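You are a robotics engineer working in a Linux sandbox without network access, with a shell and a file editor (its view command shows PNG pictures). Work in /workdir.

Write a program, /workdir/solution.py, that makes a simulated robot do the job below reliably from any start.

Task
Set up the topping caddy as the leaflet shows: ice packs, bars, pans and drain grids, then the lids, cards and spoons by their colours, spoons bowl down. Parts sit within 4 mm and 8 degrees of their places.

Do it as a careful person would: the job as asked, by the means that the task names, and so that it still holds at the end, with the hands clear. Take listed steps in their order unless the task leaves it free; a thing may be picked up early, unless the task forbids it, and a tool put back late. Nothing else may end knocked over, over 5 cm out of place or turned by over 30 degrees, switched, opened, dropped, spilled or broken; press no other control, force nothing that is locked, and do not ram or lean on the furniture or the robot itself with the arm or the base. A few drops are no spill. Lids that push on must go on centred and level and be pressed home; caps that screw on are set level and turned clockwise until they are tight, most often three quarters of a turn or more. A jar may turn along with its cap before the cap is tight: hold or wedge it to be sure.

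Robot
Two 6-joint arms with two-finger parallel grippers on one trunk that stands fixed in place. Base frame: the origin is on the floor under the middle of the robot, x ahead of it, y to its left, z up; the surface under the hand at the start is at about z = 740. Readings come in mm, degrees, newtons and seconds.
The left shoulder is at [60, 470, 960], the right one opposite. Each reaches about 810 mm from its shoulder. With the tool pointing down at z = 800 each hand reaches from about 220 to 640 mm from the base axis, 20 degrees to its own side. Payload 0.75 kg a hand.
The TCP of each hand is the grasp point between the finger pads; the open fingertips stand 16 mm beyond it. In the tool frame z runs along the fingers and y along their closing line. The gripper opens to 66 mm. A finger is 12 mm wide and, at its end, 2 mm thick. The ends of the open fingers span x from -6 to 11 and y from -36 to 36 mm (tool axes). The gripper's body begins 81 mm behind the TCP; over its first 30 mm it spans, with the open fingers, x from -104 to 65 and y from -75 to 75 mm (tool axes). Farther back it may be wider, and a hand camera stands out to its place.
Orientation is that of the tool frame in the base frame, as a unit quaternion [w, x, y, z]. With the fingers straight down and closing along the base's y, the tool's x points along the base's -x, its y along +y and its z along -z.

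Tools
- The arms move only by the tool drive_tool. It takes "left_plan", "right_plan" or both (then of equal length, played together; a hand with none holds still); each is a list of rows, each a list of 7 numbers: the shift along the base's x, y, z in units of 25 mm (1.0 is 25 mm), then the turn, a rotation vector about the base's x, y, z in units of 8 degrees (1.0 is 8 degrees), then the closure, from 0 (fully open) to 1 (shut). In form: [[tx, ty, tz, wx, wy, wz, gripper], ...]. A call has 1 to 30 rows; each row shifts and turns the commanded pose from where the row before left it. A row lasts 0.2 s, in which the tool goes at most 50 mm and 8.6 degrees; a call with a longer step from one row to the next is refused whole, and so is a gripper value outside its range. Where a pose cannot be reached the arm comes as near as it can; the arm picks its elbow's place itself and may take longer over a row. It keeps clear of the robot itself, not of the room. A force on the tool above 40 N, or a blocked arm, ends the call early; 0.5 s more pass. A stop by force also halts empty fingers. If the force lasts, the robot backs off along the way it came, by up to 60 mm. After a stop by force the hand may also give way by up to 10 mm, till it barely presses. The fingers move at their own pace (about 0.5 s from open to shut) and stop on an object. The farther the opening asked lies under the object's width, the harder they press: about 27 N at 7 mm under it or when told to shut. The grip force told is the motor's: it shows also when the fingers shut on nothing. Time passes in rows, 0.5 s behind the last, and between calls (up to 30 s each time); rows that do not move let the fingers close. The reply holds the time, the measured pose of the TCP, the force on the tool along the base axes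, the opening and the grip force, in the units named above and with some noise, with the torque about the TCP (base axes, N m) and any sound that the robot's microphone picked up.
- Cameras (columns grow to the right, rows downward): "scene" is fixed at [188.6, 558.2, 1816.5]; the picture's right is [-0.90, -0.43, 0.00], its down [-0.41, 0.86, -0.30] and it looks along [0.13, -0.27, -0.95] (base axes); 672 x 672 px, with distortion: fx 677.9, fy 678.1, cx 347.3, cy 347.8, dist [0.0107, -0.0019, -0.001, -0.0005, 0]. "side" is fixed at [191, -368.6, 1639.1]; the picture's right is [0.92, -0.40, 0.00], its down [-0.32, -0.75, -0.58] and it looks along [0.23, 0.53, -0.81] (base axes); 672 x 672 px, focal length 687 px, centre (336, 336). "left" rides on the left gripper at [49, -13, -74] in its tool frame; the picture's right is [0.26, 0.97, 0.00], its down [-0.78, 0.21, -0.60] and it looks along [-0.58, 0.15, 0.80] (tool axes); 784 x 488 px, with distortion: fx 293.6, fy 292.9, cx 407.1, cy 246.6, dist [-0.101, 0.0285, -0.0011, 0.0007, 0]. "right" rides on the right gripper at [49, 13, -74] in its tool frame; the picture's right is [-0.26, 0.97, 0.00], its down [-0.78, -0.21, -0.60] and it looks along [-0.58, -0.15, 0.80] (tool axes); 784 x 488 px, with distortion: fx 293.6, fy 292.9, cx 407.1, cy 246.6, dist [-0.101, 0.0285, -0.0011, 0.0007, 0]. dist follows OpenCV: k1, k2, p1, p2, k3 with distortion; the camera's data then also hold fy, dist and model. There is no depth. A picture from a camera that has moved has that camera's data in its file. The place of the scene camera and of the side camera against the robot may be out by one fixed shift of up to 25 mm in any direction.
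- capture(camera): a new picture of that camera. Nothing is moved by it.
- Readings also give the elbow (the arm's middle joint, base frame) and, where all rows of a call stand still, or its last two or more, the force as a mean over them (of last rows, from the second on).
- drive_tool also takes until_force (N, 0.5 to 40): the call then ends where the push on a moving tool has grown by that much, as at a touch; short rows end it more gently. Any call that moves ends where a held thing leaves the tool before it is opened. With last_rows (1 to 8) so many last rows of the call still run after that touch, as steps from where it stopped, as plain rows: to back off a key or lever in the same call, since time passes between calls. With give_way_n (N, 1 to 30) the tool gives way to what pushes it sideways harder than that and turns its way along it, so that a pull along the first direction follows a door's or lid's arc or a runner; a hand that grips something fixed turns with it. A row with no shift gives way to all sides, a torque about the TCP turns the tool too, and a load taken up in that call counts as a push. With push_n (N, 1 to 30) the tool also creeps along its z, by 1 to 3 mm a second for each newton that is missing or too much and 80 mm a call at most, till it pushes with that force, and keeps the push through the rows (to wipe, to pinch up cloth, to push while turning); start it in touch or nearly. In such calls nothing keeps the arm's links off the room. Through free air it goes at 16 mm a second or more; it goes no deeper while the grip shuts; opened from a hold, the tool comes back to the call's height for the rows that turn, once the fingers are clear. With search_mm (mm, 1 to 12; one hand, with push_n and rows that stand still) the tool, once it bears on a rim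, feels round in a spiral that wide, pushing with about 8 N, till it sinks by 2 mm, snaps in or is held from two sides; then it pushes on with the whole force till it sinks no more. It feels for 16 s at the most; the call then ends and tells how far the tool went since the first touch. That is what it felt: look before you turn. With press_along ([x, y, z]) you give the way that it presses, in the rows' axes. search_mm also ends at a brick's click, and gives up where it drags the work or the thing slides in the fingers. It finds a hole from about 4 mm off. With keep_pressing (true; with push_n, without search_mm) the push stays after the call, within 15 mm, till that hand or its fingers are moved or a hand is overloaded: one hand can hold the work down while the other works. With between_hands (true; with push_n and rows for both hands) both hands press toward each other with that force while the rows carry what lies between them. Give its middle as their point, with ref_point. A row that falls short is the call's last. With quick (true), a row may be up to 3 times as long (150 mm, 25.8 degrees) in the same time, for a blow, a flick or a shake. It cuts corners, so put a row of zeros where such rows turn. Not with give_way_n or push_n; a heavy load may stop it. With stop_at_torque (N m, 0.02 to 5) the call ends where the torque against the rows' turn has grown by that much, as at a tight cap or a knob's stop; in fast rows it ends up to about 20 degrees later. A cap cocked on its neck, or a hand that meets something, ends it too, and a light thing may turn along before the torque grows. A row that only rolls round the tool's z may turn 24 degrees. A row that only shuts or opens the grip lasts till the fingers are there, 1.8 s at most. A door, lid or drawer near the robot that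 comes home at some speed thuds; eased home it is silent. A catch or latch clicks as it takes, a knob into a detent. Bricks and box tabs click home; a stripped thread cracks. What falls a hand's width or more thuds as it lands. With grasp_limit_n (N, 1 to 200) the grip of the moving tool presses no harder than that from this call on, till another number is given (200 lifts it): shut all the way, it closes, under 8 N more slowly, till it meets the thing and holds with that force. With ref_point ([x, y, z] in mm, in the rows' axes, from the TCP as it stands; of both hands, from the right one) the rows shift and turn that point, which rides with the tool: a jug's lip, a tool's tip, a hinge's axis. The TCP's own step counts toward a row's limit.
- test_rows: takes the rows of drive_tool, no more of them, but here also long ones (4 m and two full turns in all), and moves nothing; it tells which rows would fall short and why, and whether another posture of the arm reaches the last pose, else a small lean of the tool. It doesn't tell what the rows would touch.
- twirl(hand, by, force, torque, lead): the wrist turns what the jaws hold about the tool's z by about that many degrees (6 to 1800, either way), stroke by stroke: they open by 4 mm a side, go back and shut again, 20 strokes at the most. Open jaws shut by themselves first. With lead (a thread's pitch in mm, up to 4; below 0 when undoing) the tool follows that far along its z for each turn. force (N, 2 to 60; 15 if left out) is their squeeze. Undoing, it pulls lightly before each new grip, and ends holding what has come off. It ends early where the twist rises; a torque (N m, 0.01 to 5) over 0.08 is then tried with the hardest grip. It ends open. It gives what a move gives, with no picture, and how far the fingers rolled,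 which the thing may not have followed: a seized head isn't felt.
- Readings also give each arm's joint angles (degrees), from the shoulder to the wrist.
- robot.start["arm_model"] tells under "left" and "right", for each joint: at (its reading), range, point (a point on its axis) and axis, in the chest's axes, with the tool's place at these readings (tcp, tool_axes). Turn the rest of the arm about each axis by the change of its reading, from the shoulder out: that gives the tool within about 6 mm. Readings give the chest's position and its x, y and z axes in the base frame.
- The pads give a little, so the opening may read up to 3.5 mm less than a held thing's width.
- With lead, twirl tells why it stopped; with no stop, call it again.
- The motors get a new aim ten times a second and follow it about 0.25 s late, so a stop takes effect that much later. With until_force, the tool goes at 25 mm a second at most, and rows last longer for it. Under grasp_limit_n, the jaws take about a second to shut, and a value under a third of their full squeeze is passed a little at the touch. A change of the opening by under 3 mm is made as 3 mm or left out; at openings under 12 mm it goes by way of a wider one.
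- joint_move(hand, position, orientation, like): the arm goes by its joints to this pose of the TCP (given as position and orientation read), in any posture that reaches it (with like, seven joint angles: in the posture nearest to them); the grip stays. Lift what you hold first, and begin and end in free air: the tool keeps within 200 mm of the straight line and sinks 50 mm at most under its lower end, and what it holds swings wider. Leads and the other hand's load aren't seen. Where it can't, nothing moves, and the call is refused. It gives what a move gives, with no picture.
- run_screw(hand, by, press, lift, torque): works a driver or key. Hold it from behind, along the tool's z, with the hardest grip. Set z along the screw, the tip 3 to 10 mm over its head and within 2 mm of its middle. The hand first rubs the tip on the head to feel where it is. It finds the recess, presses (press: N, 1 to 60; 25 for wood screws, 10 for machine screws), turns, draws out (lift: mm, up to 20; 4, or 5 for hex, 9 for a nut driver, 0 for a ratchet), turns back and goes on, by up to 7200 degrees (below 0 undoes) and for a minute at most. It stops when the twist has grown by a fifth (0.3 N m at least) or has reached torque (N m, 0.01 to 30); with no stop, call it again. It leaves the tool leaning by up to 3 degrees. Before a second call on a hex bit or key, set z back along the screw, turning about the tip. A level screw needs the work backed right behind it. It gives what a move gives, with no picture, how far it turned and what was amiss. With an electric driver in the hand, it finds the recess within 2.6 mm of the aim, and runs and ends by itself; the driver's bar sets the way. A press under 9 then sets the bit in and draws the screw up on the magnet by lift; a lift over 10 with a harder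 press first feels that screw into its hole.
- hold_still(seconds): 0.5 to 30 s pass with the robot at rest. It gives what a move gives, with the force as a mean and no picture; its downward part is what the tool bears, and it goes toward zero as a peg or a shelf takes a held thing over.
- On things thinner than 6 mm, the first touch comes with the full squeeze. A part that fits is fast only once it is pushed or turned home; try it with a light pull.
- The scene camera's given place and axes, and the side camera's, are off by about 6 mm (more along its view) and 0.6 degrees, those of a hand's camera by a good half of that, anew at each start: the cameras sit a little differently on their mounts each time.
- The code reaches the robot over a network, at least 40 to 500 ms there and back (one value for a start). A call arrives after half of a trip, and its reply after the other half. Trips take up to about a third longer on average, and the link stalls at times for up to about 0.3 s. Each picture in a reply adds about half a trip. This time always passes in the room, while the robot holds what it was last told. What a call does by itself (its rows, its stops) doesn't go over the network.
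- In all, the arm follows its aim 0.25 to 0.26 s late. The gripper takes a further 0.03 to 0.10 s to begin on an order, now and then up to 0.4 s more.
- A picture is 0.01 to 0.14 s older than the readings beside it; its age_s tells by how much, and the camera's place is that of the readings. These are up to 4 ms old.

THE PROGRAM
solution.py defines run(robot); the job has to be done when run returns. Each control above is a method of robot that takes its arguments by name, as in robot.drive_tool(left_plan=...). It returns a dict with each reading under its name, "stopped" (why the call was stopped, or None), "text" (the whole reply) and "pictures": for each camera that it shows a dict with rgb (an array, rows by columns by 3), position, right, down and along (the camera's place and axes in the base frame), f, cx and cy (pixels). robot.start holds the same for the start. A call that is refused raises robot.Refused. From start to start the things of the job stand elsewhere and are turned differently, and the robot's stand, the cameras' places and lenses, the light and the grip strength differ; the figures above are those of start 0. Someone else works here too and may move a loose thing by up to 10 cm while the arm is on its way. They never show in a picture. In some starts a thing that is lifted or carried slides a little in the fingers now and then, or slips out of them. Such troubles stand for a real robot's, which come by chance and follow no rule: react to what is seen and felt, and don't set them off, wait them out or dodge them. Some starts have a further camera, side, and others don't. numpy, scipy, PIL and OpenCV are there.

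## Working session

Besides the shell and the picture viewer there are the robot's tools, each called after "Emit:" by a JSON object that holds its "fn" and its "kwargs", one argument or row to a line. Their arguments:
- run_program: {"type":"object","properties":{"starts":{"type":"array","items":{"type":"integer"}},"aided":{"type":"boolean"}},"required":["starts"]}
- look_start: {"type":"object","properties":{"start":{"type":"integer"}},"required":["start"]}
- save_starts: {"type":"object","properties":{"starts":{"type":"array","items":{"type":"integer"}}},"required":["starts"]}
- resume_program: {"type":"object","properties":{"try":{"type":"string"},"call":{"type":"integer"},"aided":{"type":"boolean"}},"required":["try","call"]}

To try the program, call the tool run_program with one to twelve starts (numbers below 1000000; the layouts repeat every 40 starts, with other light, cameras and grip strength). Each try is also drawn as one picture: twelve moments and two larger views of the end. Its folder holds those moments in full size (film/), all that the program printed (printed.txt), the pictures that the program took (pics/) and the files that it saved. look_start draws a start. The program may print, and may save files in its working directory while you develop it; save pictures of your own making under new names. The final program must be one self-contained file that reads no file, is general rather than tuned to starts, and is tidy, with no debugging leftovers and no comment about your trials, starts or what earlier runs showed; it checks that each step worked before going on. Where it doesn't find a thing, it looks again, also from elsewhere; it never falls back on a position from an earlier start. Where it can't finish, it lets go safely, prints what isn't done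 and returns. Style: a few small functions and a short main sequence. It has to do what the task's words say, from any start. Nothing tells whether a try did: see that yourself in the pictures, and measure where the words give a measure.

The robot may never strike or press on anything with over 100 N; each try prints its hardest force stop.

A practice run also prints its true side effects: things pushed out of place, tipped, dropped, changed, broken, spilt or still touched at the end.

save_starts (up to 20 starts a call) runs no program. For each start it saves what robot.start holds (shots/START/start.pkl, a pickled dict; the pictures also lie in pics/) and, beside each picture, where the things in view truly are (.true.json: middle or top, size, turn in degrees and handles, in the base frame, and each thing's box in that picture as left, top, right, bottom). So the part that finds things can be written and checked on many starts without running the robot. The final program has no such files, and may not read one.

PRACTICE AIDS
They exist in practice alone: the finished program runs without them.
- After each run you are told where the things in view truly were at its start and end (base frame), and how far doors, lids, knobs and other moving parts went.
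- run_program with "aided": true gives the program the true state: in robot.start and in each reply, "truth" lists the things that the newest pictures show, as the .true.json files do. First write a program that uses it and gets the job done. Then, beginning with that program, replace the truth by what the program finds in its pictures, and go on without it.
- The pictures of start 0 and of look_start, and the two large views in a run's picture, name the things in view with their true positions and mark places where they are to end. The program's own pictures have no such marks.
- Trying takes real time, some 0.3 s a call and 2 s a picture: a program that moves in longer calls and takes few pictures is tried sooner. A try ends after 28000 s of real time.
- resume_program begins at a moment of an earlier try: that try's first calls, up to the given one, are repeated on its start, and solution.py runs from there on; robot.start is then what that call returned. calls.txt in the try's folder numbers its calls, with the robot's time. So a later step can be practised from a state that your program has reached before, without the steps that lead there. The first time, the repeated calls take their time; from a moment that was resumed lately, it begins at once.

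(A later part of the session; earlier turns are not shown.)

Emit:
{"fn": "run_program", "kwargs": {
  "starts": [4,9,14,19,20,27,31,7,8,28,1,2],
  "aided": true
}}

```text
start 4: the program crashed; ended at 140 s after 51 calls; force stops 0; side effects: none; picture: runs/024_start4/film.png
truly, at the start (base frame, mm): topping caddy middle [516.0, 181.0, 775.0], turned 5.0 degrees; ice pack middle [623.0, -39.0, 754.0], turned -95.0 degrees; pan bar middle [467.0, -213.0, 756.0], turned -92.0 degrees; ice pack middle [620.0, -117.0, 754.0], turned -89.0 degrees; pan bar middle [455.0, -285.0, 746.0], turned -94.0 degrees; topping pan middle [458.0, 559.0, 769.0], turned -90.0 degrees; drain grid middle [468.0, -31.0, 758.0], turned -92.0 degrees; yellow pan lid middle [599.0, 465.0, 758.0], turned -90.0 degrees; cheese card middle [689.0, 377.0, 764.0], turned -90.0 degrees; yellow topping spoon middle [634.0, -215.0, 753.0], turned 88.0 degrees; topping pan middle [458.0, 465.0, 769.0], turned -90.0 degrees; drain grid middle [466.0, -97.0, 758.0], turned -92.0 degrees; green pan lid middle [599.0, 371.0, 758.0], turned -90.0 degrees; chives card middle [689.0, 553.0, 764.0], turned -90.0 degrees; green topping spoon middle [633.0, -253.0, 753.0], turned 88.0 degrees; topping pan middle [458.0, 371.0, 769.0], turned -90.0 degrees
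truly, at the end (base frame, mm): topping caddy middle [516.0, 181.0, 775.0], turned 5.0 degrees; ice pack middle [623.0, -39.0, 754.0], turned -95.0 degrees; pan bar middle [467.0, -213.0, 756.0], turned -92.0 degrees; ice pack middle [620.0, -117.0, 754.0], turned -89.0 degrees; pan bar middle [455.0, -285.0, 746.0], turned -94.0 degrees; topping pan middle [458.0, 559.0, 769.0], turned -90.0 degrees; drain grid middle [468.0, -31.0, 758.0], turned -92.0 degrees; yellow pan lid middle [599.0, 465.0, 758.0], turned -90.0 degrees; cheese card middle [689.0, 377.0, 764.0], turned -90.0 degrees; yellow topping spoon middle [634.0, -215.0, 753.0], turned 88.0 degrees; topping pan middle [458.0, 465.0, 769.0], turned -90.0 degrees; drain grid middle [466.0, -97.0, 758.0], turned -92.0 degrees; green pan lid middle [599.0, 371.0, 758.0], turned -90.0 degrees; chives card middle [689.0, 553.0, 764.0], turned -90.0 degrees; green topping spoon middle [633.0, -253.0, 753.0], turned 88.0 degrees; topping pan middle [458.0, 371.0, 769.0], turned -90.0 degrees
Timeout (0:05:00)!
Thread 0x00007f5871b62780 (most recent call first):
  File "solution.py", line 1401 in find_stock
  File "solution.py", line 1443 in take_stock
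  File "solution.py", line 1452 in survey
  File "solution.py", line 1891 in g
  File "solution.py", line 1873 in run
  File "solution.py", line 1979 in run
  File "solution.py", line 2008 in run
  File "<frozen runpy>", line 88 in _run_code
  File "<frozen runpy>", line 203 in _run_module_as_main

start 9: the program ran to its end; ended at 3515 s after 1339 calls; force stops 4, the hardest at 51 N; side effects: none; picture: runs/024_start9/film.png
truly, at the start (base frame, mm): topping caddy middle [479.0, 102.0, 775.0], turned 15.0 degrees; ice pack middle [570.0, -92.0, 754.0], turned -92.0 degrees; pan bar middle [423.0, -274.0, 756.0], turned -89.0 degrees; ice pack middle [571.0, -170.0, 754.0], turned -86.0 degrees; pan bar middle [392.0, -345.0, 755.0], turned 119.0 degrees; topping pan middle [404.0, 512.0, 769.0], turned -91.0 degrees; drain grid middle [415.0, -92.0, 758.0], turned -89.0 degrees; yellow pan lid middle [543.0, 414.0, 758.0], turned -91.0 degrees; cheese card middle [631.0, 324.0, 764.0], turned -91.0 degrees; yellow topping spoon middle [590.0, -267.0, 753.0], turned 91.0 degrees; topping pan middle [402.0, 418.0, 769.0], turned -91.0 degrees; drain grid middle [416.0, -158.0, 758.0], turned -89.0 degrees; green pan lid middle [541.0, 320.0, 758.0], turned -91.0 degrees; chives card middle [635.0, 500.0, 764.0], turned -91.0 degrees; green topping spoon middle [591.0, -305.0, 753.0], turned 91.0 degrees; topping pan middle [400.0, 324.0, 769.0], turned -91.0 degrees
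truly, at the end (base frame, mm): topping caddy middle [494.0, 117.0, 775.0], turned 2.0 degrees; ice pack middle [446.0, 124.0, 762.0], turned 2.0 degrees; pan bar middle [502.0, 120.0, 788.0], turned -171.0 degrees; ice pack middle [545.0, 127.0, 762.0], turned 2.0 degrees; pan bar middle [384.0, -69.0, 759.0], turned -7.0 degrees; topping pan middle [404.0, 512.0, 769.0], turned -91.0 degrees; drain grid middle [417.0, -91.0, 758.0], turned -89.0 degrees; yellow pan lid middle [543.0, 414.0, 758.0], turned -91.0 degrees; cheese card middle [632.0, 367.0, 764.0], turned -91.0 degrees; yellow topping spoon middle [590.0, -267.0, 753.0], turned 91.0 degrees; topping pan middle [643.0, 301.0, 779.0], turned 79.0 degrees; drain grid middle [416.0, -158.0, 758.0], turned -89.0 degrees; green pan lid middle [541.0, 320.0, 758.0], turned -91.0 degrees; chives card middle [635.0, 500.0, 764.0], turned -91.0 degrees; green topping spoon middle [591.0, -305.0, 753.0], turned 91.0 degrees; topping pan middle [416.0, 122.0, 799.0], turned 2.0 degrees
line 1975, in run
    try: _run(robot)
         ~~~~^^^^^^^
  File "solution.py", line 1872, in run
    fill(table, arms, slot)
    ~~~~^^^^^^^^^^^^^^^^^^^
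  File "solution.py", line 1963, in fill
    try: _fill(table,arms,slot); _say('DONE',str(slot.thing),slot.error(table),'true',_true(slot,table))
         ~~~~~^^^^^^^^^^^^^^^^^
  File "solution.py", line 1853, in fill
    advance(table, arms, slot)
    ~~~~~~~^^^^^^^^^^^^^^^^^^^
  File "solution.py", line 1836, in advance
    return seek(table, arms, thing)
  File "solution.py", line 1890, in g
    try: r=f(*a,**k)
           ~^^^^^^^^
  File "solution.py", line 1549, in seek
    find(table, [thing], look_over(table, arm, np.r_[spot[:2], TABLE]), around(spot, 180), (0, -5, 8))
                         ~~~~~~~~~^^^^^^^^^^^^^^^^^^^^^^^^^^^^^^^^^^^^
  File "solution.py", line 1429, in look_over
    return [look_toward(table, arm, middle + (x, 60 * side, 0), 225, 5, -12 * side, (20 if x else -20) * side) for x, side in spots]
            ~~~~~~~~~~~^^^^^^^^^^^^^^^^^^^^^^^^^^^^^^^^^^^^^^^^^^^^^^^^^^^^^^^^^^^^^^^^^^^^^^^^^^^^^^^^^^^^^^^
  File "solution.py", line 1040, in look_toward
    return look_from(table, arm, viewpoints(table, arm, target, distance, like)[0][0])
  File "solution.py", line 1033, in look_from
    travel(table, arm, joints, first=None if arm.load else FULL_GAP)
    ~~~~~~^^^^^^^^^^^^^^^^^^^^^^^^^^^^^^^^^^^^^^^^^^^^^^^^^^^^^^^^^^
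  File "solution.py", line 997, in travel
    arm.follow(route(table, arm, goal), **options)
    ~~~~~~~~~~^^^^^^^^^^^^^^^^^^^^^^^^^^^^^^^^^^^^
  File "solution.py", line 778, in follow
    self.play(self.paced(path, speed), **fingers)
    ~~~~~~~~~^^^^^^^^^^^^^^^^^^^^^^^^^^^^^^^^^^^^
  File "solution.py", line 1930, in _fo
    try: _play(s,rows,**k)
         ~~~~~^^^^^^^^^^^^
  File "solution.py", line 774, in play
    self.drive(aims + aims[-1:] * 3, [first or self.opening] * (len(aims) + 1) + [then or first or self.opening] * 2)
    ~~~~~~~~~~^^^^^^^^^^^^^^^^^^^^^^^^^^^^^^^^^^^^^^^^^^^^^^^^^^^^^^^^^^^^^^^^^^^^^^^^^^^^^^^^^^^^^^^^^^^^^^^^^^^^^^^
  File "solution.py", line 1924, in _dr
    try: _drive(s,aims,openings,**k)
         ~~~~~~^^^^^^^^^^^^^^^^^^^^^
  File "solution.py", line 739, in drive
    reply = self.robot.drive_tool(**{self.side + "_plan": rows})
  File "solution.py", line 2002, in call
    if _time.time()>s._end: raise KeyboardInterrupt('total time')
                            ^^^^^^^^^^^^^^^^^^^^^^^^^^^^^^^^^^^^^
KeyboardInterrupt: total time

start 14: the program crashed; ended at 102 s after 38 calls; force stops 0; side effects: none; picture: runs/024_start14/film.png
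truly, at the start (base frame, mm): topping caddy middle [518.0, 96.0, 775.0], turned -97.0 degrees; ice pack middle [567.0, -95.0, 754.0], turned -93.0 degrees; pan bar middle [445.0, -344.0, 746.0], turned 88.0 degrees; ice pack middle [567.0, -173.0, 754.0], turned -87.0 degrees; pan bar middle [417.0, -311.0, 756.0], turned -90.0 degrees; topping pan middle [408.0, 509.0, 769.0], turned -90.0 degrees; drain grid middle [412.0, -93.0, 758.0], turned -90.0 degrees; yellow pan lid middle [549.0, 415.0, 758.0], turned -90.0 degrees; cheese card middle [639.0, 327.0, 764.0], turned -90.0 degrees; yellow topping spoon middle [584.0, -271.0, 753.0], turned 90.0 degrees; topping pan middle [408.0, 415.0, 769.0], turned -90.0 degrees; drain grid middle [412.0, -159.0, 758.0], turned -90.0 degrees; green pan lid middle [549.0, 321.0, 758.0], turned -90.0 degrees; chives card middle [639.0, 503.0, 764.0], turned -90.0 degrees; green topping spoon middle [584.0, -309.0, 753.0], turned 90.0 degrees; topping pan middle [408.0, 321.0, 769.0], turned -90.0 degrees
truly, at the end (base frame, mm): topping caddy middle [518.0, 96.0, 775.0], turned -97.0 degrees; ice pack middle [567.0, -95.0, 754.0], turned -93.0 degrees; pan bar middle [445.0, -344.0, 746.0], turned 88.0 degrees; ice pack middle [567.0, -173.0, 754.0], turned -87.0 degrees; pan bar middle [417.0, -311.0, 756.0], turned -90.0 degrees; topping pan middle [408.0, 509.0, 769.0], turned -90.0 degrees; drain grid middle [412.0, -93.0, 758.0], turned -90.0 degrees; yellow pan lid middle [549.0, 415.0, 758.0], turned -90.0 degrees; cheese card middle [639.0, 327.0, 764.0], turned -90.0 degrees; yellow topping spoon middle [584.0, -271.0, 753.0], turned 90.0 degrees; topping pan middle [408.0, 415.0, 769.0], turned -90.0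 degrees; drain grid middle [412.0, -159.0, 758.0], turned -90.0 degrees; green pan lid middle [549.0, 321.0, 758.0], turned -90.0 degrees; chives card middle [639.0, 503.0, 764.0], turned -90.0 degrees; green topping spoon middle [584.0, -309.0, 753.0], turned 90.0 degrees; topping pan middle [408.0, 321.0, 769.0], turned -90.0 degrees
Timeout (0:05:00)!
Thread 0x00007fecfc2e8780 (most recent call first):
  File "solution.py", line 312 in slopes
  File "solution.py", line 318 in edge_tensor
  File "solution.py", line 552 in top_view
  File "solution.py", line 565 in search
  File "solution.py", line 1408 in find_tray
  File "solution.py", line 1442 in take_stock
  File "solution.py", line 1452 in survey
  File "solution.py", line 1890 in g
  File "solution.py", line 1869 in run
  File "solution.py", line 1975 in run
  File "solution.py", line 2008 in run
  File "<frozen runpy>", line 88 in _run_code
  File "<frozen runpy>", line 203 in _run_module_as_main

start 19: the program ran to its end; ended at 3878 s after 1423 calls; force stops 0; side effects: none; picture: runs/024_start19/film.png
truly, at the start (base frame, mm): topping caddy middle [551.0, 168.0, 775.0], turned 99.0 degrees; ice pack middle [617.0, -45.0, 754.0], turned -93.0 degrees; pan bar middle [467.0, -225.0, 756.0], turned -90.0 degrees; ice pack middle [617.0, -123.0, 754.0], turned -87.0 degrees; pan bar middle [415.0, -305.0, 746.0], turned -87.0 degrees; topping pan middle [458.0, 559.0, 769.0], turned -90.0 degrees; drain grid middle [462.0, -43.0, 758.0], turned -90.0 degrees; yellow pan lid middle [599.0, 465.0, 758.0], turned -90.0 degrees; cheese card middle [689.0, 377.0, 764.0], turned -90.0 degrees; yellow topping spoon middle [635.0, -221.0, 753.0], turned 90.0 degrees; topping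 pan middle [458.0, 465.0, 769.0], turned -90.0 degrees; drain grid middle [462.0, -109.0, 758.0], turned -90.0 degrees; green pan lid middle [599.0, 371.0, 758.0], turned -90.0 degrees; chives card middle [689.0, 553.0, 764.0], turned -90.0 degrees; green topping spoon middle [635.0, -259.0, 753.0], turned 90.0 degrees; topping pan middle [458.0, 371.0, 769.0], turned -90.0 degrees
truly, at the end (base frame, mm): topping caddy middle [516.0, 185.0, 775.0], turned 100.0 degrees; ice pack middle [521.0, 134.0, 762.0], turned 100.0 degrees; pan bar middle [516.0, 146.0, 804.0], turned 100.0 degrees; ice pack middle [505.0, 231.0, 762.0], turned 100.0 degrees; pan bar middle [504.0, 221.0, 804.0], turned 100.0 degrees; topping pan middle [498.0, 260.0, 799.0], turned 99.0 degrees; drain grid middle [525.0, 109.0, 792.0], turned -79.0 degrees; yellow pan lid middle [524.0, 109.0, 831.0], turned -80.0 degrees; cheese card middle [652.0, 375.0, 745.0], turned -91.0 degrees; yellow topping spoon middle [443.0, 103.0, 812.0], turned 98.0 degrees; topping pan middle [511.0, 185.0, 799.0], turned 100.0 degrees; drain grid middle [514.0, 184.0, 792.0], turned -80.0 degrees; green pan lid middle [512.0, 184.0, 831.0], turned -80.0 degrees; chives card middle [604.0, 200.0, 772.0], turned 100.0 degrees; green topping spoon middle [431.0, 169.0, 813.0], turned 100.0 degrees; topping pan middle [524.0, 109.0, 799.0], turned -80.0 degrees
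GIVE UP the yellow card is not in its place
GIVE UP the yellow spoon is not in its place
Traceback (most recent call last):
  File "solution.py", line 2008, in run
    try: _inner(g)
         ~~~~~~^^^
  File "solution.py", line 1975, in run
    try: _run(robot)
         ~~~~^^^^^^^
  File "solution.py", line 1872, in run
    fill(table, arms, slot)
    ~~~~^^^^^^^^^^^^^^^^^^^
  File "solution.py", line 1963, in fill
    try: _fill(table,arms,slot); _say('DONE',str(slot.thing),slot.error(table),'true',_true(slot,table))
         ~~~~~^^^^^^^^^^^^^^^^^
  File "solution.py", line 1853, in fill
    advance(table, arms, slot)
    ~~~~~~~^^^^^^^^^^^^^^^^^^^
  File "solution.py", line 1841, in advance
    pick(table, thing, offer)
    ~~~~^^^^^^^^^^^^^^^^^^^^^
  File "solution.py", line 1890, in g
    try: r=f(*a,**k)
           ~^^^^^^^^
  File "solution.py", line 1649, in pick
    close_on(arm, thing, found.place, offer)
    ~~~~~~~~^^^^^^^^^^^^^^^^^^^^^^^^^^^^^^^^
  File "solution.py", line 1890, in g
    try: r=f(*a,**k)
           ~^^^^^^^^
  File "solution.py", line 1609, in close_on
    arm.settle(backed(tool, 12), pads, tool[:3, 2], first=offer.grasp.opening)
    ~~~~~~~~~~^^^^^^^^^^^^^^^^^^^^^^^^^^^^^^^^^^^^^^^^^^^^^^^^^^^^^^^^^^^^^^^^
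  File "solution.py", line 825, in settle
    self.go_on(near, -0.4 * run_up, point, 0.85)
    ~~~~~~~~~~^^^^^^^^^^^^^^^^^^^^^^^^^^^^^^^^^^
  File "solution.py", line 1936, in _g2
    try: _go(s,tool,step,point,*a,**k)
         ~~~^^^^^^^^^^^^^^^^^^^^^^^^^^
  File "solution.py", line 814, in go_on
    self.drive(aims + aims[-1:] * 2, [self.opening] * (len(aims) + 2))
    ~~~~~~~~~~^^^^^^^^^^^^^^^^^^^^^^^^^^^^^^^^^^^^^^^^^^^^^^^^^^^^^^^^
  File "solution.py", line 1924, in _dr
    try: _drive(s,aims,openings,**k)
         ~~~~~~^^^^^^^^^^^^^^^^^^^^^
  File "solution.py", line 739, in drive
    reply = self.robot.drive_tool(**{self.side + "_plan": rows})
  File "solution.py", line 2002, in call
    if _time.time()>s._end: raise KeyboardInterrupt('total time')
                            ^^^^^^^^^^^^^^^^^^^^^^^^^^^^^^^^^^^^^
KeyboardInterrupt: total time

start 20: the program crashed; ended at 144 s after 51 calls; force stops 0; side effects: none; picture: runs/024_start20/film.png
truly, at the start (base frame, mm): topping caddy middle [529.0, 116.0, 775.0], turned 89.0 degrees; ice pack middle [568.0, -84.0, 754.0], turned -91.0 degrees; pan bar middle [426.0, -269.0, 756.0], turned -88.0 degrees; ice pack middle [571.0, -162.0, 754.0], turned -85.0 degrees; pan bar middle [427.0, -305.0, 756.0], turned -88.0 degrees; topping pan middle [408.0, 509.0, 769.0], turned -90.0 degrees; drain grid middle [413.0, -88.0, 758.0], turned -88.0 degrees; yellow pan lid middle [549.0, 415.0, 758.0], turned -90.0 degrees; cheese card middle [639.0, 327.0, 764.0], turned -90.0 degrees; yellow topping spoon middle [593.0, -259.0, 753.0], turned 92.0 degrees; topping pan middle [408.0, 415.0, 769.0], turned -90.0 degrees; drain grid middle [416.0, -154.0, 758.0], turned -88.0 degrees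; green pan lid middle [549.0, 321.0, 758.0], turned -90.0 degrees; chives card middle [639.0, 503.0, 764.0], turned -90.0 degrees; green topping spoon middle [594.0, -297.0, 753.0], turned 92.0 degrees; topping pan middle [408.0, 321.0, 769.0], turned -90.0 degrees
truly, at the end (base frame, mm): topping caddy middle [529.0, 116.0, 775.0], turned 89.0 degrees; ice pack middle [568.0, -84.0, 754.0], turned -91.0 degrees; pan bar middle [426.0, -269.0, 756.0], turned -88.0 degrees; ice pack middle [571.0, -162.0, 754.0], turned -85.0 degrees; pan bar middle [427.0, -305.0, 756.0], turned -88.0 degrees; topping pan middle [408.0, 509.0, 769.0], turned -90.0 degrees; drain grid middle [413.0, -88.0, 758.0], turned -88.0 degrees; yellow pan lid middle [549.0, 415.0, 758.0], turned -90.0 degrees; cheese card middle [639.0, 327.0, 764.0], turned -90.0 degrees; yellow topping spoon middle [593.0, -259.0, 753.0], turned 92.0 degrees; topping pan middle [408.0, 415.0, 769.0], turned -90.0 degrees; drain grid middle [416.0, -154.0, 758.0], turned -88.0 degrees; green pan lid middle [549.0, 321.0, 758.0], turned -90.0 degrees; chives card middle [639.0, 503.0, 764.0], turned -90.0 degrees; green topping spoon middle [594.0, -297.0, 753.0], turned 92.0 degrees; topping pan middle [408.0, 321.0, 769.0], turned -90.0 degrees
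Timeout (0:05:00)!
Thread 0x00007fe181f5a780 (most recent call first):
  File "solution.py", line 1979 in run
  File "solution.py", line 2008 in run
  File "<frozen runpy>", line 88 in _run_code
  File "<frozen runpy>", line 203 in _run_module_as_main

start 27: the program did not end by itself; ended at 136 s after 51 calls; force stops 0; side effects: none; picture: runs/024_start27/film.png
truly, at the start (base frame, mm): topping caddy middle [464.0, 93.0, 775.0], turned 11.0 degrees; ice pack middle [575.0, -110.0, 754.0], turned -92.0 degrees; pan bar middle [427.0, -293.0, 756.0], turned -89.0 degrees; ice pack middle [622.0, -192.0, 754.0], turned 92.0 degrees; pan bar middle [381.0, -343.0, 758.0], turned -108.0 degrees; topping pan middle [408.0, 509.0, 769.0], turned -90.0 degrees; drain grid middle [420.0, -111.0, 758.0], turned -89.0 degrees; yellow pan lid middle [549.0, 415.0, 758.0], turned -90.0 degrees; cheese card middle [639.0, 327.0, 764.0], turned -90.0 degrees; yellow topping spoon middle [595.0, -286.0, 753.0], turned 91.0 degrees; topping pan middle [408.0, 415.0, 769.0], turned -90.0 degrees; drain grid middle [421.0, -177.0, 758.0], turned -89.0 degrees; green pan lid middle [549.0, 321.0, 758.0], turned -90.0 degrees; chives card middle [639.0, 503.0, 764.0], turned -90.0 degrees; green topping spoon middle [595.0, -324.0, 753.0], turned 91.0 degrees; topping pan middle [408.0, 321.0, 769.0], turned -90.0 degrees
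truly, at the end (base frame, mm): topping caddy middle [464.0, 93.0, 775.0], turned 11.0 degrees; ice pack middle [575.0, -110.0, 754.0], turned -92.0 degrees; pan bar middle [427.0, -293.0, 756.0], turned -89.0 degrees; ice pack middle [622.0, -192.0, 754.0], turned 92.0 degrees; pan bar middle [381.0, -343.0, 758.0], turned -108.0 degrees; topping pan middle [408.0, 509.0, 769.0], turned -90.0 degrees; drain grid middle [420.0, -111.0, 758.0], turned -89.0 degrees; yellow pan lid middle [549.0, 415.0, 758.0], turned -90.0 degrees; cheese card middle [639.0, 327.0, 764.0], turned -90.0 degrees; yellow topping spoon middle [595.0, -286.0, 753.0], turned 91.0 degrees; topping pan middle [408.0, 415.0, 769.0], turned -90.0 degrees; drain grid middle [421.0, -177.0, 758.0], turned -89.0 degrees; green pan lid middle [549.0, 321.0, 758.0], turned -90.0 degrees; chives card middle [639.0, 503.0, 764.0], turned -90.0 degrees; green topping spoon middle [595.0, -324.0, 753.0], turned 91.0 degrees; topping pan middle [408.0, 321.0, 769.0], turned -90.0 degrees

start 31: the program did not end by itself; ended at 152 s after 51 calls; force stops 0; side effects: none; picture: runs/024_start31/film.png
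truly, at the start (base frame, mm): topping caddy middle [557.0, 201.0, 775.0], turned -175.0 degrees; ice pack middle [617.0, 5.0, 754.0], turned -93.0 degrees; pan bar middle [467.0, -175.0, 756.0], turned -90.0 degrees; ice pack middle [617.0, -73.0, 754.0], turned -87.0 degrees; pan bar middle [490.0, -250.0, 746.0], turned -82.0 degrees; topping pan middle [458.0, 609.0, 769.0], turned -90.0 degrees; drain grid middle [485.0, 39.0, 760.0], turned 101.0 degrees; yellow pan lid middle [599.0, 515.0, 758.0], turned -90.0 degrees; cheese card middle [689.0, 427.0, 764.0], turned -90.0 degrees; yellow topping spoon middle [634.0, -171.0, 753.0], turned 90.0 degrees; topping pan middle [458.0, 515.0, 769.0], turned -90.0 degrees; drain grid middle [462.0, -59.0, 758.0], turned -90.0 degrees; green pan lid middle [599.0, 421.0, 758.0], turned -90.0 degrees; chives card middle [689.0, 603.0, 764.0], turned -90.0 degrees; green topping spoon middle [634.0, -209.0, 753.0], turned 90.0 degrees; topping pan middle [458.0, 421.0, 769.0], turned -90.0 degrees
truly, at the end (base frame, mm): topping caddy middle [557.0, 201.0, 775.0], turned -175.0 degrees; ice pack middle [617.0, 5.0, 754.0], turned -93.0 degrees; pan bar middle [467.0, -175.0, 756.0], turned -90.0 degrees; ice pack middle [617.0, -73.0, 754.0], turned -87.0 degrees; pan bar middle [490.0, -250.0, 746.0], turned -82.0 degrees; topping pan middle [458.0, 609.0, 769.0], turned -90.0 degrees; drain grid middle [485.0, 39.0, 760.0], turned 101.0 degrees; yellow pan lid middle [599.0, 515.0, 758.0], turned -90.0 degrees; cheese card middle [689.0, 427.0, 764.0], turned -90.0 degrees; yellow topping spoon middle [634.0, -171.0, 753.0], turned 90.0 degrees; topping pan middle [458.0, 515.0, 769.0], turned -90.0 degrees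; drain grid middle [462.0, -59.0, 758.0], turned -90.0 degrees; green pan lid middle [599.0, 421.0, 758.0], turned -90.0 degrees; chives card middle [689.0, 603.0, 764.0], turned -90.0 degrees; green topping spoon middle [634.0, -209.0, 753.0], turned 90.0 degrees; topping pan middle [458.0, 421.0, 769.0], turned -90.0 degrees
Timeout (0:05:00)!
Thread 0x00007fdd6ceb4780 (most recent call first):
  File "solution.py", line 319 in edge_tensor
  File "solution.py"

start 7: the program crashed; ended at 102 s after 38 calls; force stops 0; side effects: none; picture: runs/024_start7/film.png
truly, at the start (base frame, mm): topping caddy middle [525.0, 111.0, 775.0], turned -91.0 degrees; ice pack middle [581.0, -97.0, 754.0], turned -96.0 degrees; pan bar middle [423.0, -271.0, 756.0], turned -93.0 degrees; ice pack middle [577.0, -175.0, 754.0], turned -90.0 degrees; pan bar middle [391.0, -347.0, 746.0], turned 87.0 degrees; topping pan middle [402.0, 502.0, 769.0], turned -90.0 degrees; drain grid middle [426.0, -89.0, 758.0], turned -93.0 degrees; yellow pan lid middle [543.0, 408.0, 758.0], turned -90.0 degrees; cheese card middle [633.0, 319.0, 764.0], turned -90.0 degrees; yellow topping spoon middle [590.0, -274.0, 753.0], turned 87.0 degrees; topping pan middle [402.0, 408.0, 769.0], turned -90.0 degrees; drain grid middle [423.0, -155.0, 758.0], turned -93.0 degrees; green pan lid middle [543.0, 314.0, 758.0], turned -90.0 degrees; chives card middle [633.0, 495.0, 764.0], turned -90.0 degrees; green topping spoon middle [589.0, -312.0, 753.0], turned 87.0 degrees; topping pan middle [402.0, 314.0, 769.0], turned -90.0 degrees
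truly, at the end (base frame, mm): topping caddy middle [525.0, 111.0, 775.0], turned -91.0 degrees; ice pack middle [581.0, -97.0, 754.0], turned -96.0 degrees; pan bar middle [423.0, -271.0, 756.0], turned -93.0 degrees; ice pack middle [577.0, -175.0, 754.0], turned -90.0 degrees; pan bar middle [391.0, -347.0, 746.0], turned 87.0 degrees; topping pan middle [402.0, 502.0, 769.0], turned -90.0 degrees; drain grid middle [426.0, -89.0, 758.0], turned -93.0 degrees; yellow pan lid middle [543.0, 408.0, 758.0], turned -90.0 degrees; cheese card middle [633.0, 319.0, 764.0], turned -90.0 degrees; yellow topping spoon middle [590.0, -274.0, 753.0], turned 87.0 degrees; topping pan middle [402.0, 408.0, 769.0], turned -90.0 degrees; drain grid middle [423.0, -155.0, 758.0], turned -93.0 degrees; green pan lid middle [543.0, 314.0, 758.0], turned -90.0 degrees; chives card middle [633.0, 495.0, 764.0], turned -90.0 degrees; green topping spoon middle [589.0, -312.0, 753.0], turned 87.0 degrees; topping pan middle [402.0, 314.0, 769.0], turned -90.0 degrees
Timeout (0:05:00)!
Thread 0x00007fceb48be780 (most recent call first):
  File "solution.py", line 319 in edge_tensor
  File "solution.py", line 552 in top_view
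  File "solution.py", line 565 in search
  File "solution.py", line 1384 in find
  File "solution.py", line 1401 in find_stock
  File "solution.py", line 1435 in take_stock
  File "solution.py", line 1452 in survey
  File "solution.py", line 1890 in g
  File "solution.py", line 1869 in run
  File "solution.py", line 1975 in run
  File "solution.py", line 2008 in run
  File "<frozen runpy>", line 88 in _run_code
  File "<frozen runpy>", line 203 in _run_module_as_main

start 8: the program ran to its end; ended at 3806 s after 1502 calls; force stops 0; side effects: none; picture: runs/024_start8/film.png
truly, at the start (base frame, mm): topping caddy middle [515.0, 102.0, 775.0], turned -88.0 degrees; ice pack middle [612.0, -96.0, 754.0], turned -95.0 degrees; pan bar middle [457.0, -272.0, 756.0], turned -92.0 degrees; ice pack middle [610.0, -174.0, 754.0], turned -89.0 degrees; pan bar middle [456.0, -308.0, 756.0], turned -92.0 degrees; topping pan middle [458.0, 509.0, 769.0], turned -90.0 degrees; drain grid middle [457.0, -90.0, 758.0], turned -92.0 degrees; yellow pan lid middle [599.0, 415.0, 758.0], turned -90.0 degrees; cheese card middle [689.0, 327.0, 764.0], turned -90.0 degrees; yellow topping spoon middle [625.0, -273.0, 753.0], turned 88.0 degrees; topping pan middle [458.0, 415.0, 769.0], turned -90.0 degrees; drain grid middle [456.0, -156.0, 758.0], turned -92.0 degrees; green pan lid middle [599.0, 321.0, 758.0], turned -90.0 degrees; chives card middle [689.0, 503.0, 764.0], turned -90.0 degrees; green topping spoon middle [624.0, -311.0, 753.0], turned 88.0 degrees; topping pan middle [458.0, 321.0, 769.0], turned -90.0 degrees
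truly, at the end (base frame, mm): topping caddy middle [515.0, 100.0, 775.0], turned -88.0 degrees; ice pack middle [522.0, 151.0, 762.0], turned 92.0 degrees; pan bar middle [520.0, 139.0, 804.0], turned 92.0 degrees; ice pack middle [525.0, 53.0, 762.0], turned 92.0 degrees; pan bar middle [524.0, 63.0, 804.0], turned 92.0 degrees; topping pan middle [524.0, 25.0, 799.0], turned 93.0 degrees; drain grid middle [520.0, 177.0, 792.0], turned -88.0 degrees; yellow pan lid middle [518.0, 178.0, 831.0], turned -88.0 degrees; cheese card middle [423.0, 174.0, 772.0], turned -87.0 degrees; yellow topping spoon middle [625.0, -273.0, 753.0], turned 88.0 degrees; topping pan middle [520.0, 103.0, 799.0], turned 92.0 degrees; drain grid middle [521.0, 100.0, 792.0], turned -88.0 degrees; green pan lid middle [520.0, 103.0, 831.0], turned 92.0 degrees; chives card middle [426.0, 98.0, 772.0], turned -88.0 degrees; green topping spoon middle [624.0, -311.0, 753.0], turned 88.0 degrees; topping pan middle [517.0, 178.0, 799.0], turned -88.0 degrees
Traceback (most recent call last):
  File "solution.py", line 2008, in run
    try: _inner(g)
         ~~~~~~^^^
  File "solution.py", line 1975, in run
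    try: _run(robot)
         ~~~~^^^^^^^
  File "solution.py", line 1872, in run
    fill(table, arms, slot)
    ~~~~^^^^^^^^^^^^^^^^^^^
  File "solution.py", line 1963, in fill
    try: _fill(table,arms,slot); _say('DONE',str(slot.thing),slot.error(table),'true',_true(slot,table))
         ~~~~~^^^^^^^^^^^^^^^^^
  File "solution.py", line 1853, in fill
    advance(table, arms, slot)
    ~~~~~~~^^^^^^^^^^^^^^^^^^^
  File "solution.py", line 1836, in advance
    return seek(table, arms, thing)
  File "solution.py", line 1890, in g
    try: r=f(*a,**k)
           ~^^^^^^^^
  File "solution.py", line 1549, in seek
    find(table, [thing], look_over(table, arm, np.r_[spot[:2], TABLE]), around(spot, 180), (0, -5, 8))
                         ~~~~~~~~~^^^^^^^^^^^^^^^^^^^^^^^^^^^^^^^^^^^^
  File "solution.py", line 1429, in look_over
    return [look_toward(table, arm, middle + (x, 60 * side, 0), 225, 5, -12 * side, (20 if x else -20) * side) for x, side in spots]
            ~~~~~~~~~~~^^^^^^^^^^^^^^^^^^^^^^^^^^^^^^^^^^^^^^^^^^^^^^^^^^^^^^^^^^^^^^^^^^^^^^^^^^^^^^^^^^^^^^^
  File "solution.py", line 1040, in look_toward
    return look_from(table, arm, viewpoints(table, arm, target, distance, like)[0][0])
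  File "solution.py", line 1034, in look_from
    return arm.look()
           ~~~~~~~~^^
  File "solution.py", line 1901, in _lk
    try: v=_look(s)
           ~~~~~^^^
  File "solution.py", line 712, in look
    data = self.robot.capture(camera=self.side)["pictures"][self.side]
           ~~~~~~~~~~~~~~~~~~^^^^^^^^^^^^^^^^^^
  File "solution.py", line 1899, in capture
    r=robot.capture(**k); _S['truth']=r.get('truth'); return r
  File "solution.py", line 2002, in call
    if _time.time()>s._end: raise KeyboardInterrupt('total time')
                            ^^^^^^^^^^^^^^^^^^^^^^^^^^^^^^^^^^^^^
KeyboardInterrupt: total time

start 28: the program crashed; ended at 107 s after 38 calls; force stops 0; side effects: none; picture: runs/024_start28/film.png
truly, at the start (base frame, mm): topping caddy middle [503.0, 59.0, 775.0], turned -89.0 degrees; ice pack middle [565.0, -142.0, 754.0], turned -95.0 degrees; pan bar middle [410.0, -318.0, 756.0], turned -92.0 degrees; ice pack middle [563.0, -220.0, 754.0], turned -89.0 degrees; pan bar middle [409.0, -354.0, 756.0], turned -92.0 degrees; topping pan middle [408.0, 459.0, 769.0], turned -90.0 degrees; drain grid middle [410.0, -136.0, 758.0], turned -92.0 degrees; yellow pan lid middle [549.0, 365.0, 758.0], turned -90.0 degrees; cheese card middle [639.0, 277.0, 764.0], turned -90.0 degrees; yellow topping spoon middle [577.0, -319.0, 753.0], turned 88.0 degrees; topping pan middle [408.0, 365.0, 769.0], turned -90.0 degrees; drain grid middle [408.0, -202.0, 758.0], turned -92.0 degrees; green pan lid middle [549.0, 271.0, 758.0], turned -90.0 degrees; chives card middle [639.0, 453.0, 764.0], turned -90.0 degrees; green topping spoon middle [576.0, -357.0, 753.0], turned 88.0 degrees; topping pan middle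 [408.0, 271.0, 769.0], turned -90.0 degrees
truly, at the end (base frame, mm): topping caddy middle [503.0, 59.0, 775.0], turned -89.0 degrees; ice pack middle [565.0, -142.0, 754.0], turned -95.0 degrees; pan bar middle [410.0, -318.0, 756.0], turned -92.0 degrees; ice pack middle [563.0, -220.0, 754.0], turned -89.0 degrees; pan bar middle [409.0, -354.0, 756.0], turned -92.0 degrees; topping pan middle [408.0, 459.0, 769.0], turned -90.0 degrees; drain grid middle [410.0, -136.0, 758.0], turned -92.0 degrees; yellow pan lid middle [549.0, 365.0, 758.0], turned -90.0 degrees; cheese card middle [639.0, 277.0, 764.0], turned -90.0 degrees; yellow topping spoon middle [577.0, -319.0, 753.0], turned 88.0 degrees; topping pan middle [408.0, 365.0, 769.0], turned -90.0 degrees; drain grid middle [408.0, -202.0, 758.0], turned -92.0 degrees; green pan lid middle [549.0, 271.0, 758.0], turned -90.0 degrees; chives card middle [639.0, 453.0, 764.0], turned -90.0 degrees; green topping spoon middle [576.0, -357.0, 753.0], turned 88.0 degrees; topping pan middle [408.0, 271.0, 769.0], turned -90.0 degrees
Timeout (0:05:00)!
Thread 0x00007f12dff1f780 (most recent call first):
  File "solution.py", line 364 in project
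  File "solution.py", line 370 in pixels
  File "solution.py", line 546 in top_view
  File "solution.py", line 565 in search
  File "solution.py", line 1408 in find_tray
  File "solution.py", line 1442 in take_stock
  File "solution.py", line 1452 in survey
  File "solution.py", line 1890 in g
  File "solution.py", line 1869 in run
  File "solution.py", line 1975 in run
  File "solution.py", line 2008 in run
  File "<frozen runpy>", line 88 in _run_code
  File "<frozen runpy>", line 203 in _run_module_as_main

start 1: the program crashed; ended at 103 s after 38 calls; force stops 0; side effects: none; picture: runs/024_start1/film.png
truly, at the start (base frame, mm): topping caddy middle [461.0, 166.0, 775.0], turned 180.0 degrees; ice pack middle [520.0, -74.0, 754.0], turned -93.0 degrees; pan bar middle [369.0, -254.0, 756.0], turned -90.0 degrees; ice pack middle [520.0, -152.0, 754.0], turned -87.0 degrees; pan bar middle [369.0, -290.0, 756.0], turned -90.0 degrees; topping pan middle [358.0, 559.0, 769.0], turned -90.0 degrees; drain grid middle [365.0, -72.0, 758.0], turned -90.0 degrees; yellow pan lid middle [499.0, 465.0, 758.0], turned -90.0 degrees; cheese card middle [589.0, 377.0, 764.0], turned -90.0 degrees; yellow topping spoon middle [537.0, -250.0, 753.0], turned 90.0 degrees; topping pan middle [358.0, 465.0, 769.0], turned -90.0 degrees; drain grid middle [365.0, -138.0, 758.0], turned -90.0 degrees; green pan lid middle [499.0, 371.0, 758.0], turned -90.0 degrees; chives card middle [589.0, 553.0, 764.0], turned -90.0 degrees; green topping spoon middle [537.0, -288.0, 753.0], turned 90.0 degrees; topping pan middle [358.0, 371.0, 769.0], turned -90.0 degrees
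truly, at the end (base frame, mm): topping caddy middle [461.0, 166.0, 775.0], turned 180.0 degrees; ice pack middle [520.0, -74.0, 754.0], turned -93.0 degrees; pan bar middle [369.0, -254.0, 756.0], turned -90.0 degrees; ice pack middle [520.0, -152.0, 754.0], turned -87.0 degrees; pan bar middle [369.0, -290.0, 756.0], turned -90.0 degrees; topping pan middle [358.0, 559.0, 769.0], turned -90.0 degrees; drain grid middle [365.0, -72.0, 758.0], turned -90.0 degrees; yellow pan lid middle [499.0, 465.0, 758.0], turned -90.0 degrees; cheese card middle [589.0, 377.0, 764.0], turned -90.0 degrees; yellow topping spoon middle [537.0, -250.0, 753.0], turned 90.0 degrees; topping pan middle [358.0, 465.0, 769.0], turned -90.0 degrees; drain grid middle [365.0, -138.0, 758.0], turned -90.0 degrees; green pan lid middle [499.0, 371.0, 758.0], turned -90.0 degrees; chives card middle [589.0, 553.0, 764.0], turned -90.0 degrees; green topping spoon middle [537.0, -288.0, 753.0], turned 90.0 degrees; topping pan middle [358.0, 371.0, 769.0], turned -90.0 degrees
Timeout (0:05:00)!
Thread 0x00007f482693f780 (most recent call first):
  File "solution.py", line 307 in tint
  File "solution.py", line 381 in layer
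  File "solution.py", line 391 in edges_near
  File "solution.py", line 517 in <genexpr>
  File "solution.py", line 517 in fit
  File "solution.py", line 1909 in fit
  File "solution.py", line 1386 in find
  File "solution.py", line 1401 in find_stock
  File "solution.py", line 1435 in take_stock
  File "solution.py", line 1452 in survey
  File "solution.py", line 1890 in g
  File "solution.py", line 1869 in run
  File "solution.py", line 1975 in run
  File "solution.py", line 2008 in run
  File "<frozen runpy>", line 88 in _run_code
  File "<frozen runpy>", line 203 in _run_module_as_main

start 2: the program crashed; ended at 112 s after 38 calls; force stops 0; side effects: none; picture: runs/024_start2/film.png
truly, at the start (base frame, mm): topping caddy middle [465.0, 78.0, 775.0], turned -164.0 degrees; ice pack middle [562.0, -139.0, 754.0], turned -91.0 degrees; pan bar middle [420.0, -325.0, 756.0], turned -88.0 degrees; ice pack middle [565.0, -217.0, 754.0], turned -85.0 degrees; pan bar middle [421.0, -361.0, 756.0], turned -88.0 degrees; topping pan middle [408.0, 459.0, 769.0], turned -90.0 degrees; drain grid middle [407.0, -143.0, 758.0], turned -88.0 degrees; yellow pan lid middle [549.0, 365.0, 758.0], turned -90.0 degrees; cheese card middle [639.0, 277.0, 764.0], turned -90.0 degrees; yellow topping spoon middle [587.0, -314.0, 753.0], turned 92.0 degrees; topping pan middle [408.0, 365.0, 769.0], turned -90.0 degrees; drain grid middle [410.0, -209.0, 758.0], turned -88.0 degrees; green pan lid middle [549.0, 271.0, 758.0], turned -90.0 degrees; chives card middle [639.0, 453.0, 764.0], turned -90.0 degrees; green topping spoon middle [588.0, -352.0, 753.0], turned 92.0 degrees; topping pan middle [408.0, 271.0, 769.0], turned -90.0 degrees
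truly, at the end (base frame, mm): topping caddy middle [465.0, 78.0, 775.0], turned -164.0 degrees; ice pack middle [562.0, -139.0, 754.0], turned -91.0 degrees; pan bar middle [420.0, -325.0, 756.0], turned -88.0 degrees; ice pack middle [565.0, -217.0, 754.0], turned -85.0 degrees; pan bar middle [421.0, -361.0, 756.0], turned -88.0 degrees; topping pan middle [408.0, 459.0, 769.0], turned -90.0 degrees; drain grid middle [407.0, -143.0, 758.0], turned -88.0 degrees; yellow pan lid middle [549.0, 365.0, 758.0], turned -90.0 degrees; cheese card middle [639.0, 277.0, 764.0], turned -90.0 degrees; yellow topping spoon middle [587.0, -314.0, 753.0], turned 92.0 degrees; topping pan middle [408.0, 365.0, 769.0], turned -90.0 degrees; drain grid middle [410.0, -209.0, 758.0], turned -88.0 degrees; green pan lid middle [549.0, 271.0, 758.0], turned -90.0 degrees; chives card middle [639.0, 453.0, 764.0], turned -90.0 degrees; green topping spoon middle [588.0, -352.0, 753.0], turned 92.0 degrees; topping pan middle [408.0, 271.0, 769.0], turned -90.0 degrees
Timeout (0:05:00)!
Thread 0x00007fa1940f6780 (most recent call first):
  File "solution.py", line 365 in project
  File "solution.py", line 370 in pixels
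  File "solution.py", line 546 in top_view
  File "solution.py", line 565 in search
  File "solution.py", line 1408 in find_tray
  File "solution.py", line 1442 in take_stock
  File "solution.py", line 1452 in survey
  File "solution.py", line 1890 in g
  File "solution.py", line 1869 in run
  File "solution.py", line 1975 in run
  File "solution.py", line 2008 in run
  File "<frozen runpy>", line 88 in _run_code
  File "<frozen runpy>", line 203 in _run_module_as_main
```

```bash
cd /workdir; free -m; ps aux --sort=-%mem | head -4 | cut -c1-150; for s in 8 19 9 4; do echo == $s; awk '{t=$1; if(t-p>25) print p, t, $0; p=t}' runs/024_start$s/log.txt | cut -c1-110 | head -6; done; echo == old; awk '{t=$1; if(t-p>25) print p, t, $0; p=t}' runs/018_start*/log.txt | cut -c1-80 | head -6; tail -n1 runs/024_start{8,19,9}/printed.txt
```

```text
               total        used        free      shared  buff/cache   available
Mem:            3984         370        3399          13         451        3614
Swap:              0           0           0
USER       PID %CPU %MEM    VSZ   RSS TTY      STAT START   TIME COMMAND
root         1  0.4  0.3  66280 14488 ?        S<Ll 01:32   3:40 /process_api --firecracker-init --addr 0.0.0.0:2024 --max-ws-buffer-size 32768 --bloc
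agent    15772  0.0  0.1   7112  4228 ?        R    14:57   0:00 ps aux --sort=-%mem
== 8
121 331  331  110 c39    R follow [ 406.9 -297.   878.7] d 254 miss [-0.4 -0.7  0.3] [-0.4  0.   0. ] q [ 20  
334 432  432  121 c43    R follow [ 593.7 -304.2  874. ] d 75 miss [ 0.8  0.6 -0.2] [-0.2  0.1  0.2] q [12 42 
rails 452  452  169 c51  FILL blue ice pack -50
== 19
97 302  302  103 c32    L follow [623.5 557.5 880.4] d 176 miss [-0.1  0.9 -0.8] [ 0.4  0.1 -0.2] q [ 12  53  
308 411  411  148 c38    L follow [335.7 518.6 980. ] d 128 miss [ 0.4 -0.3  2. ] [0.2 0.7 0.3] q [  8 -13 119
rails 443  443  190 c51  FILL blue ice pack -50
== 9
97 303  303  102 c36    L follow [350.4 499.4 876.4] d 118 miss [-0.1 -0.1 -0.3] [-0.1  0.3  0. ] q [ 15   2 1
305 406  406  106 c38    fit#74 yellow lid pic [33] sup 1.00 n 99 [ 0.   0.1  0.1 -0.   0.  -0. ]
rails 437  437  167 c51  FILL blue ice pack -50
== 4
== old
==> runs/024_start8/printed.txt <==
KeyboardInterrupt: total time

==> runs/024_start19/printed.txt <==
KeyboardInterrupt: total time

==> runs/024_start9/printed.txt <==
KeyboardInterrupt: total timeawk: fatal: cannot open file `runs/018_start*/log.txt' for reading: No such file or directory
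```

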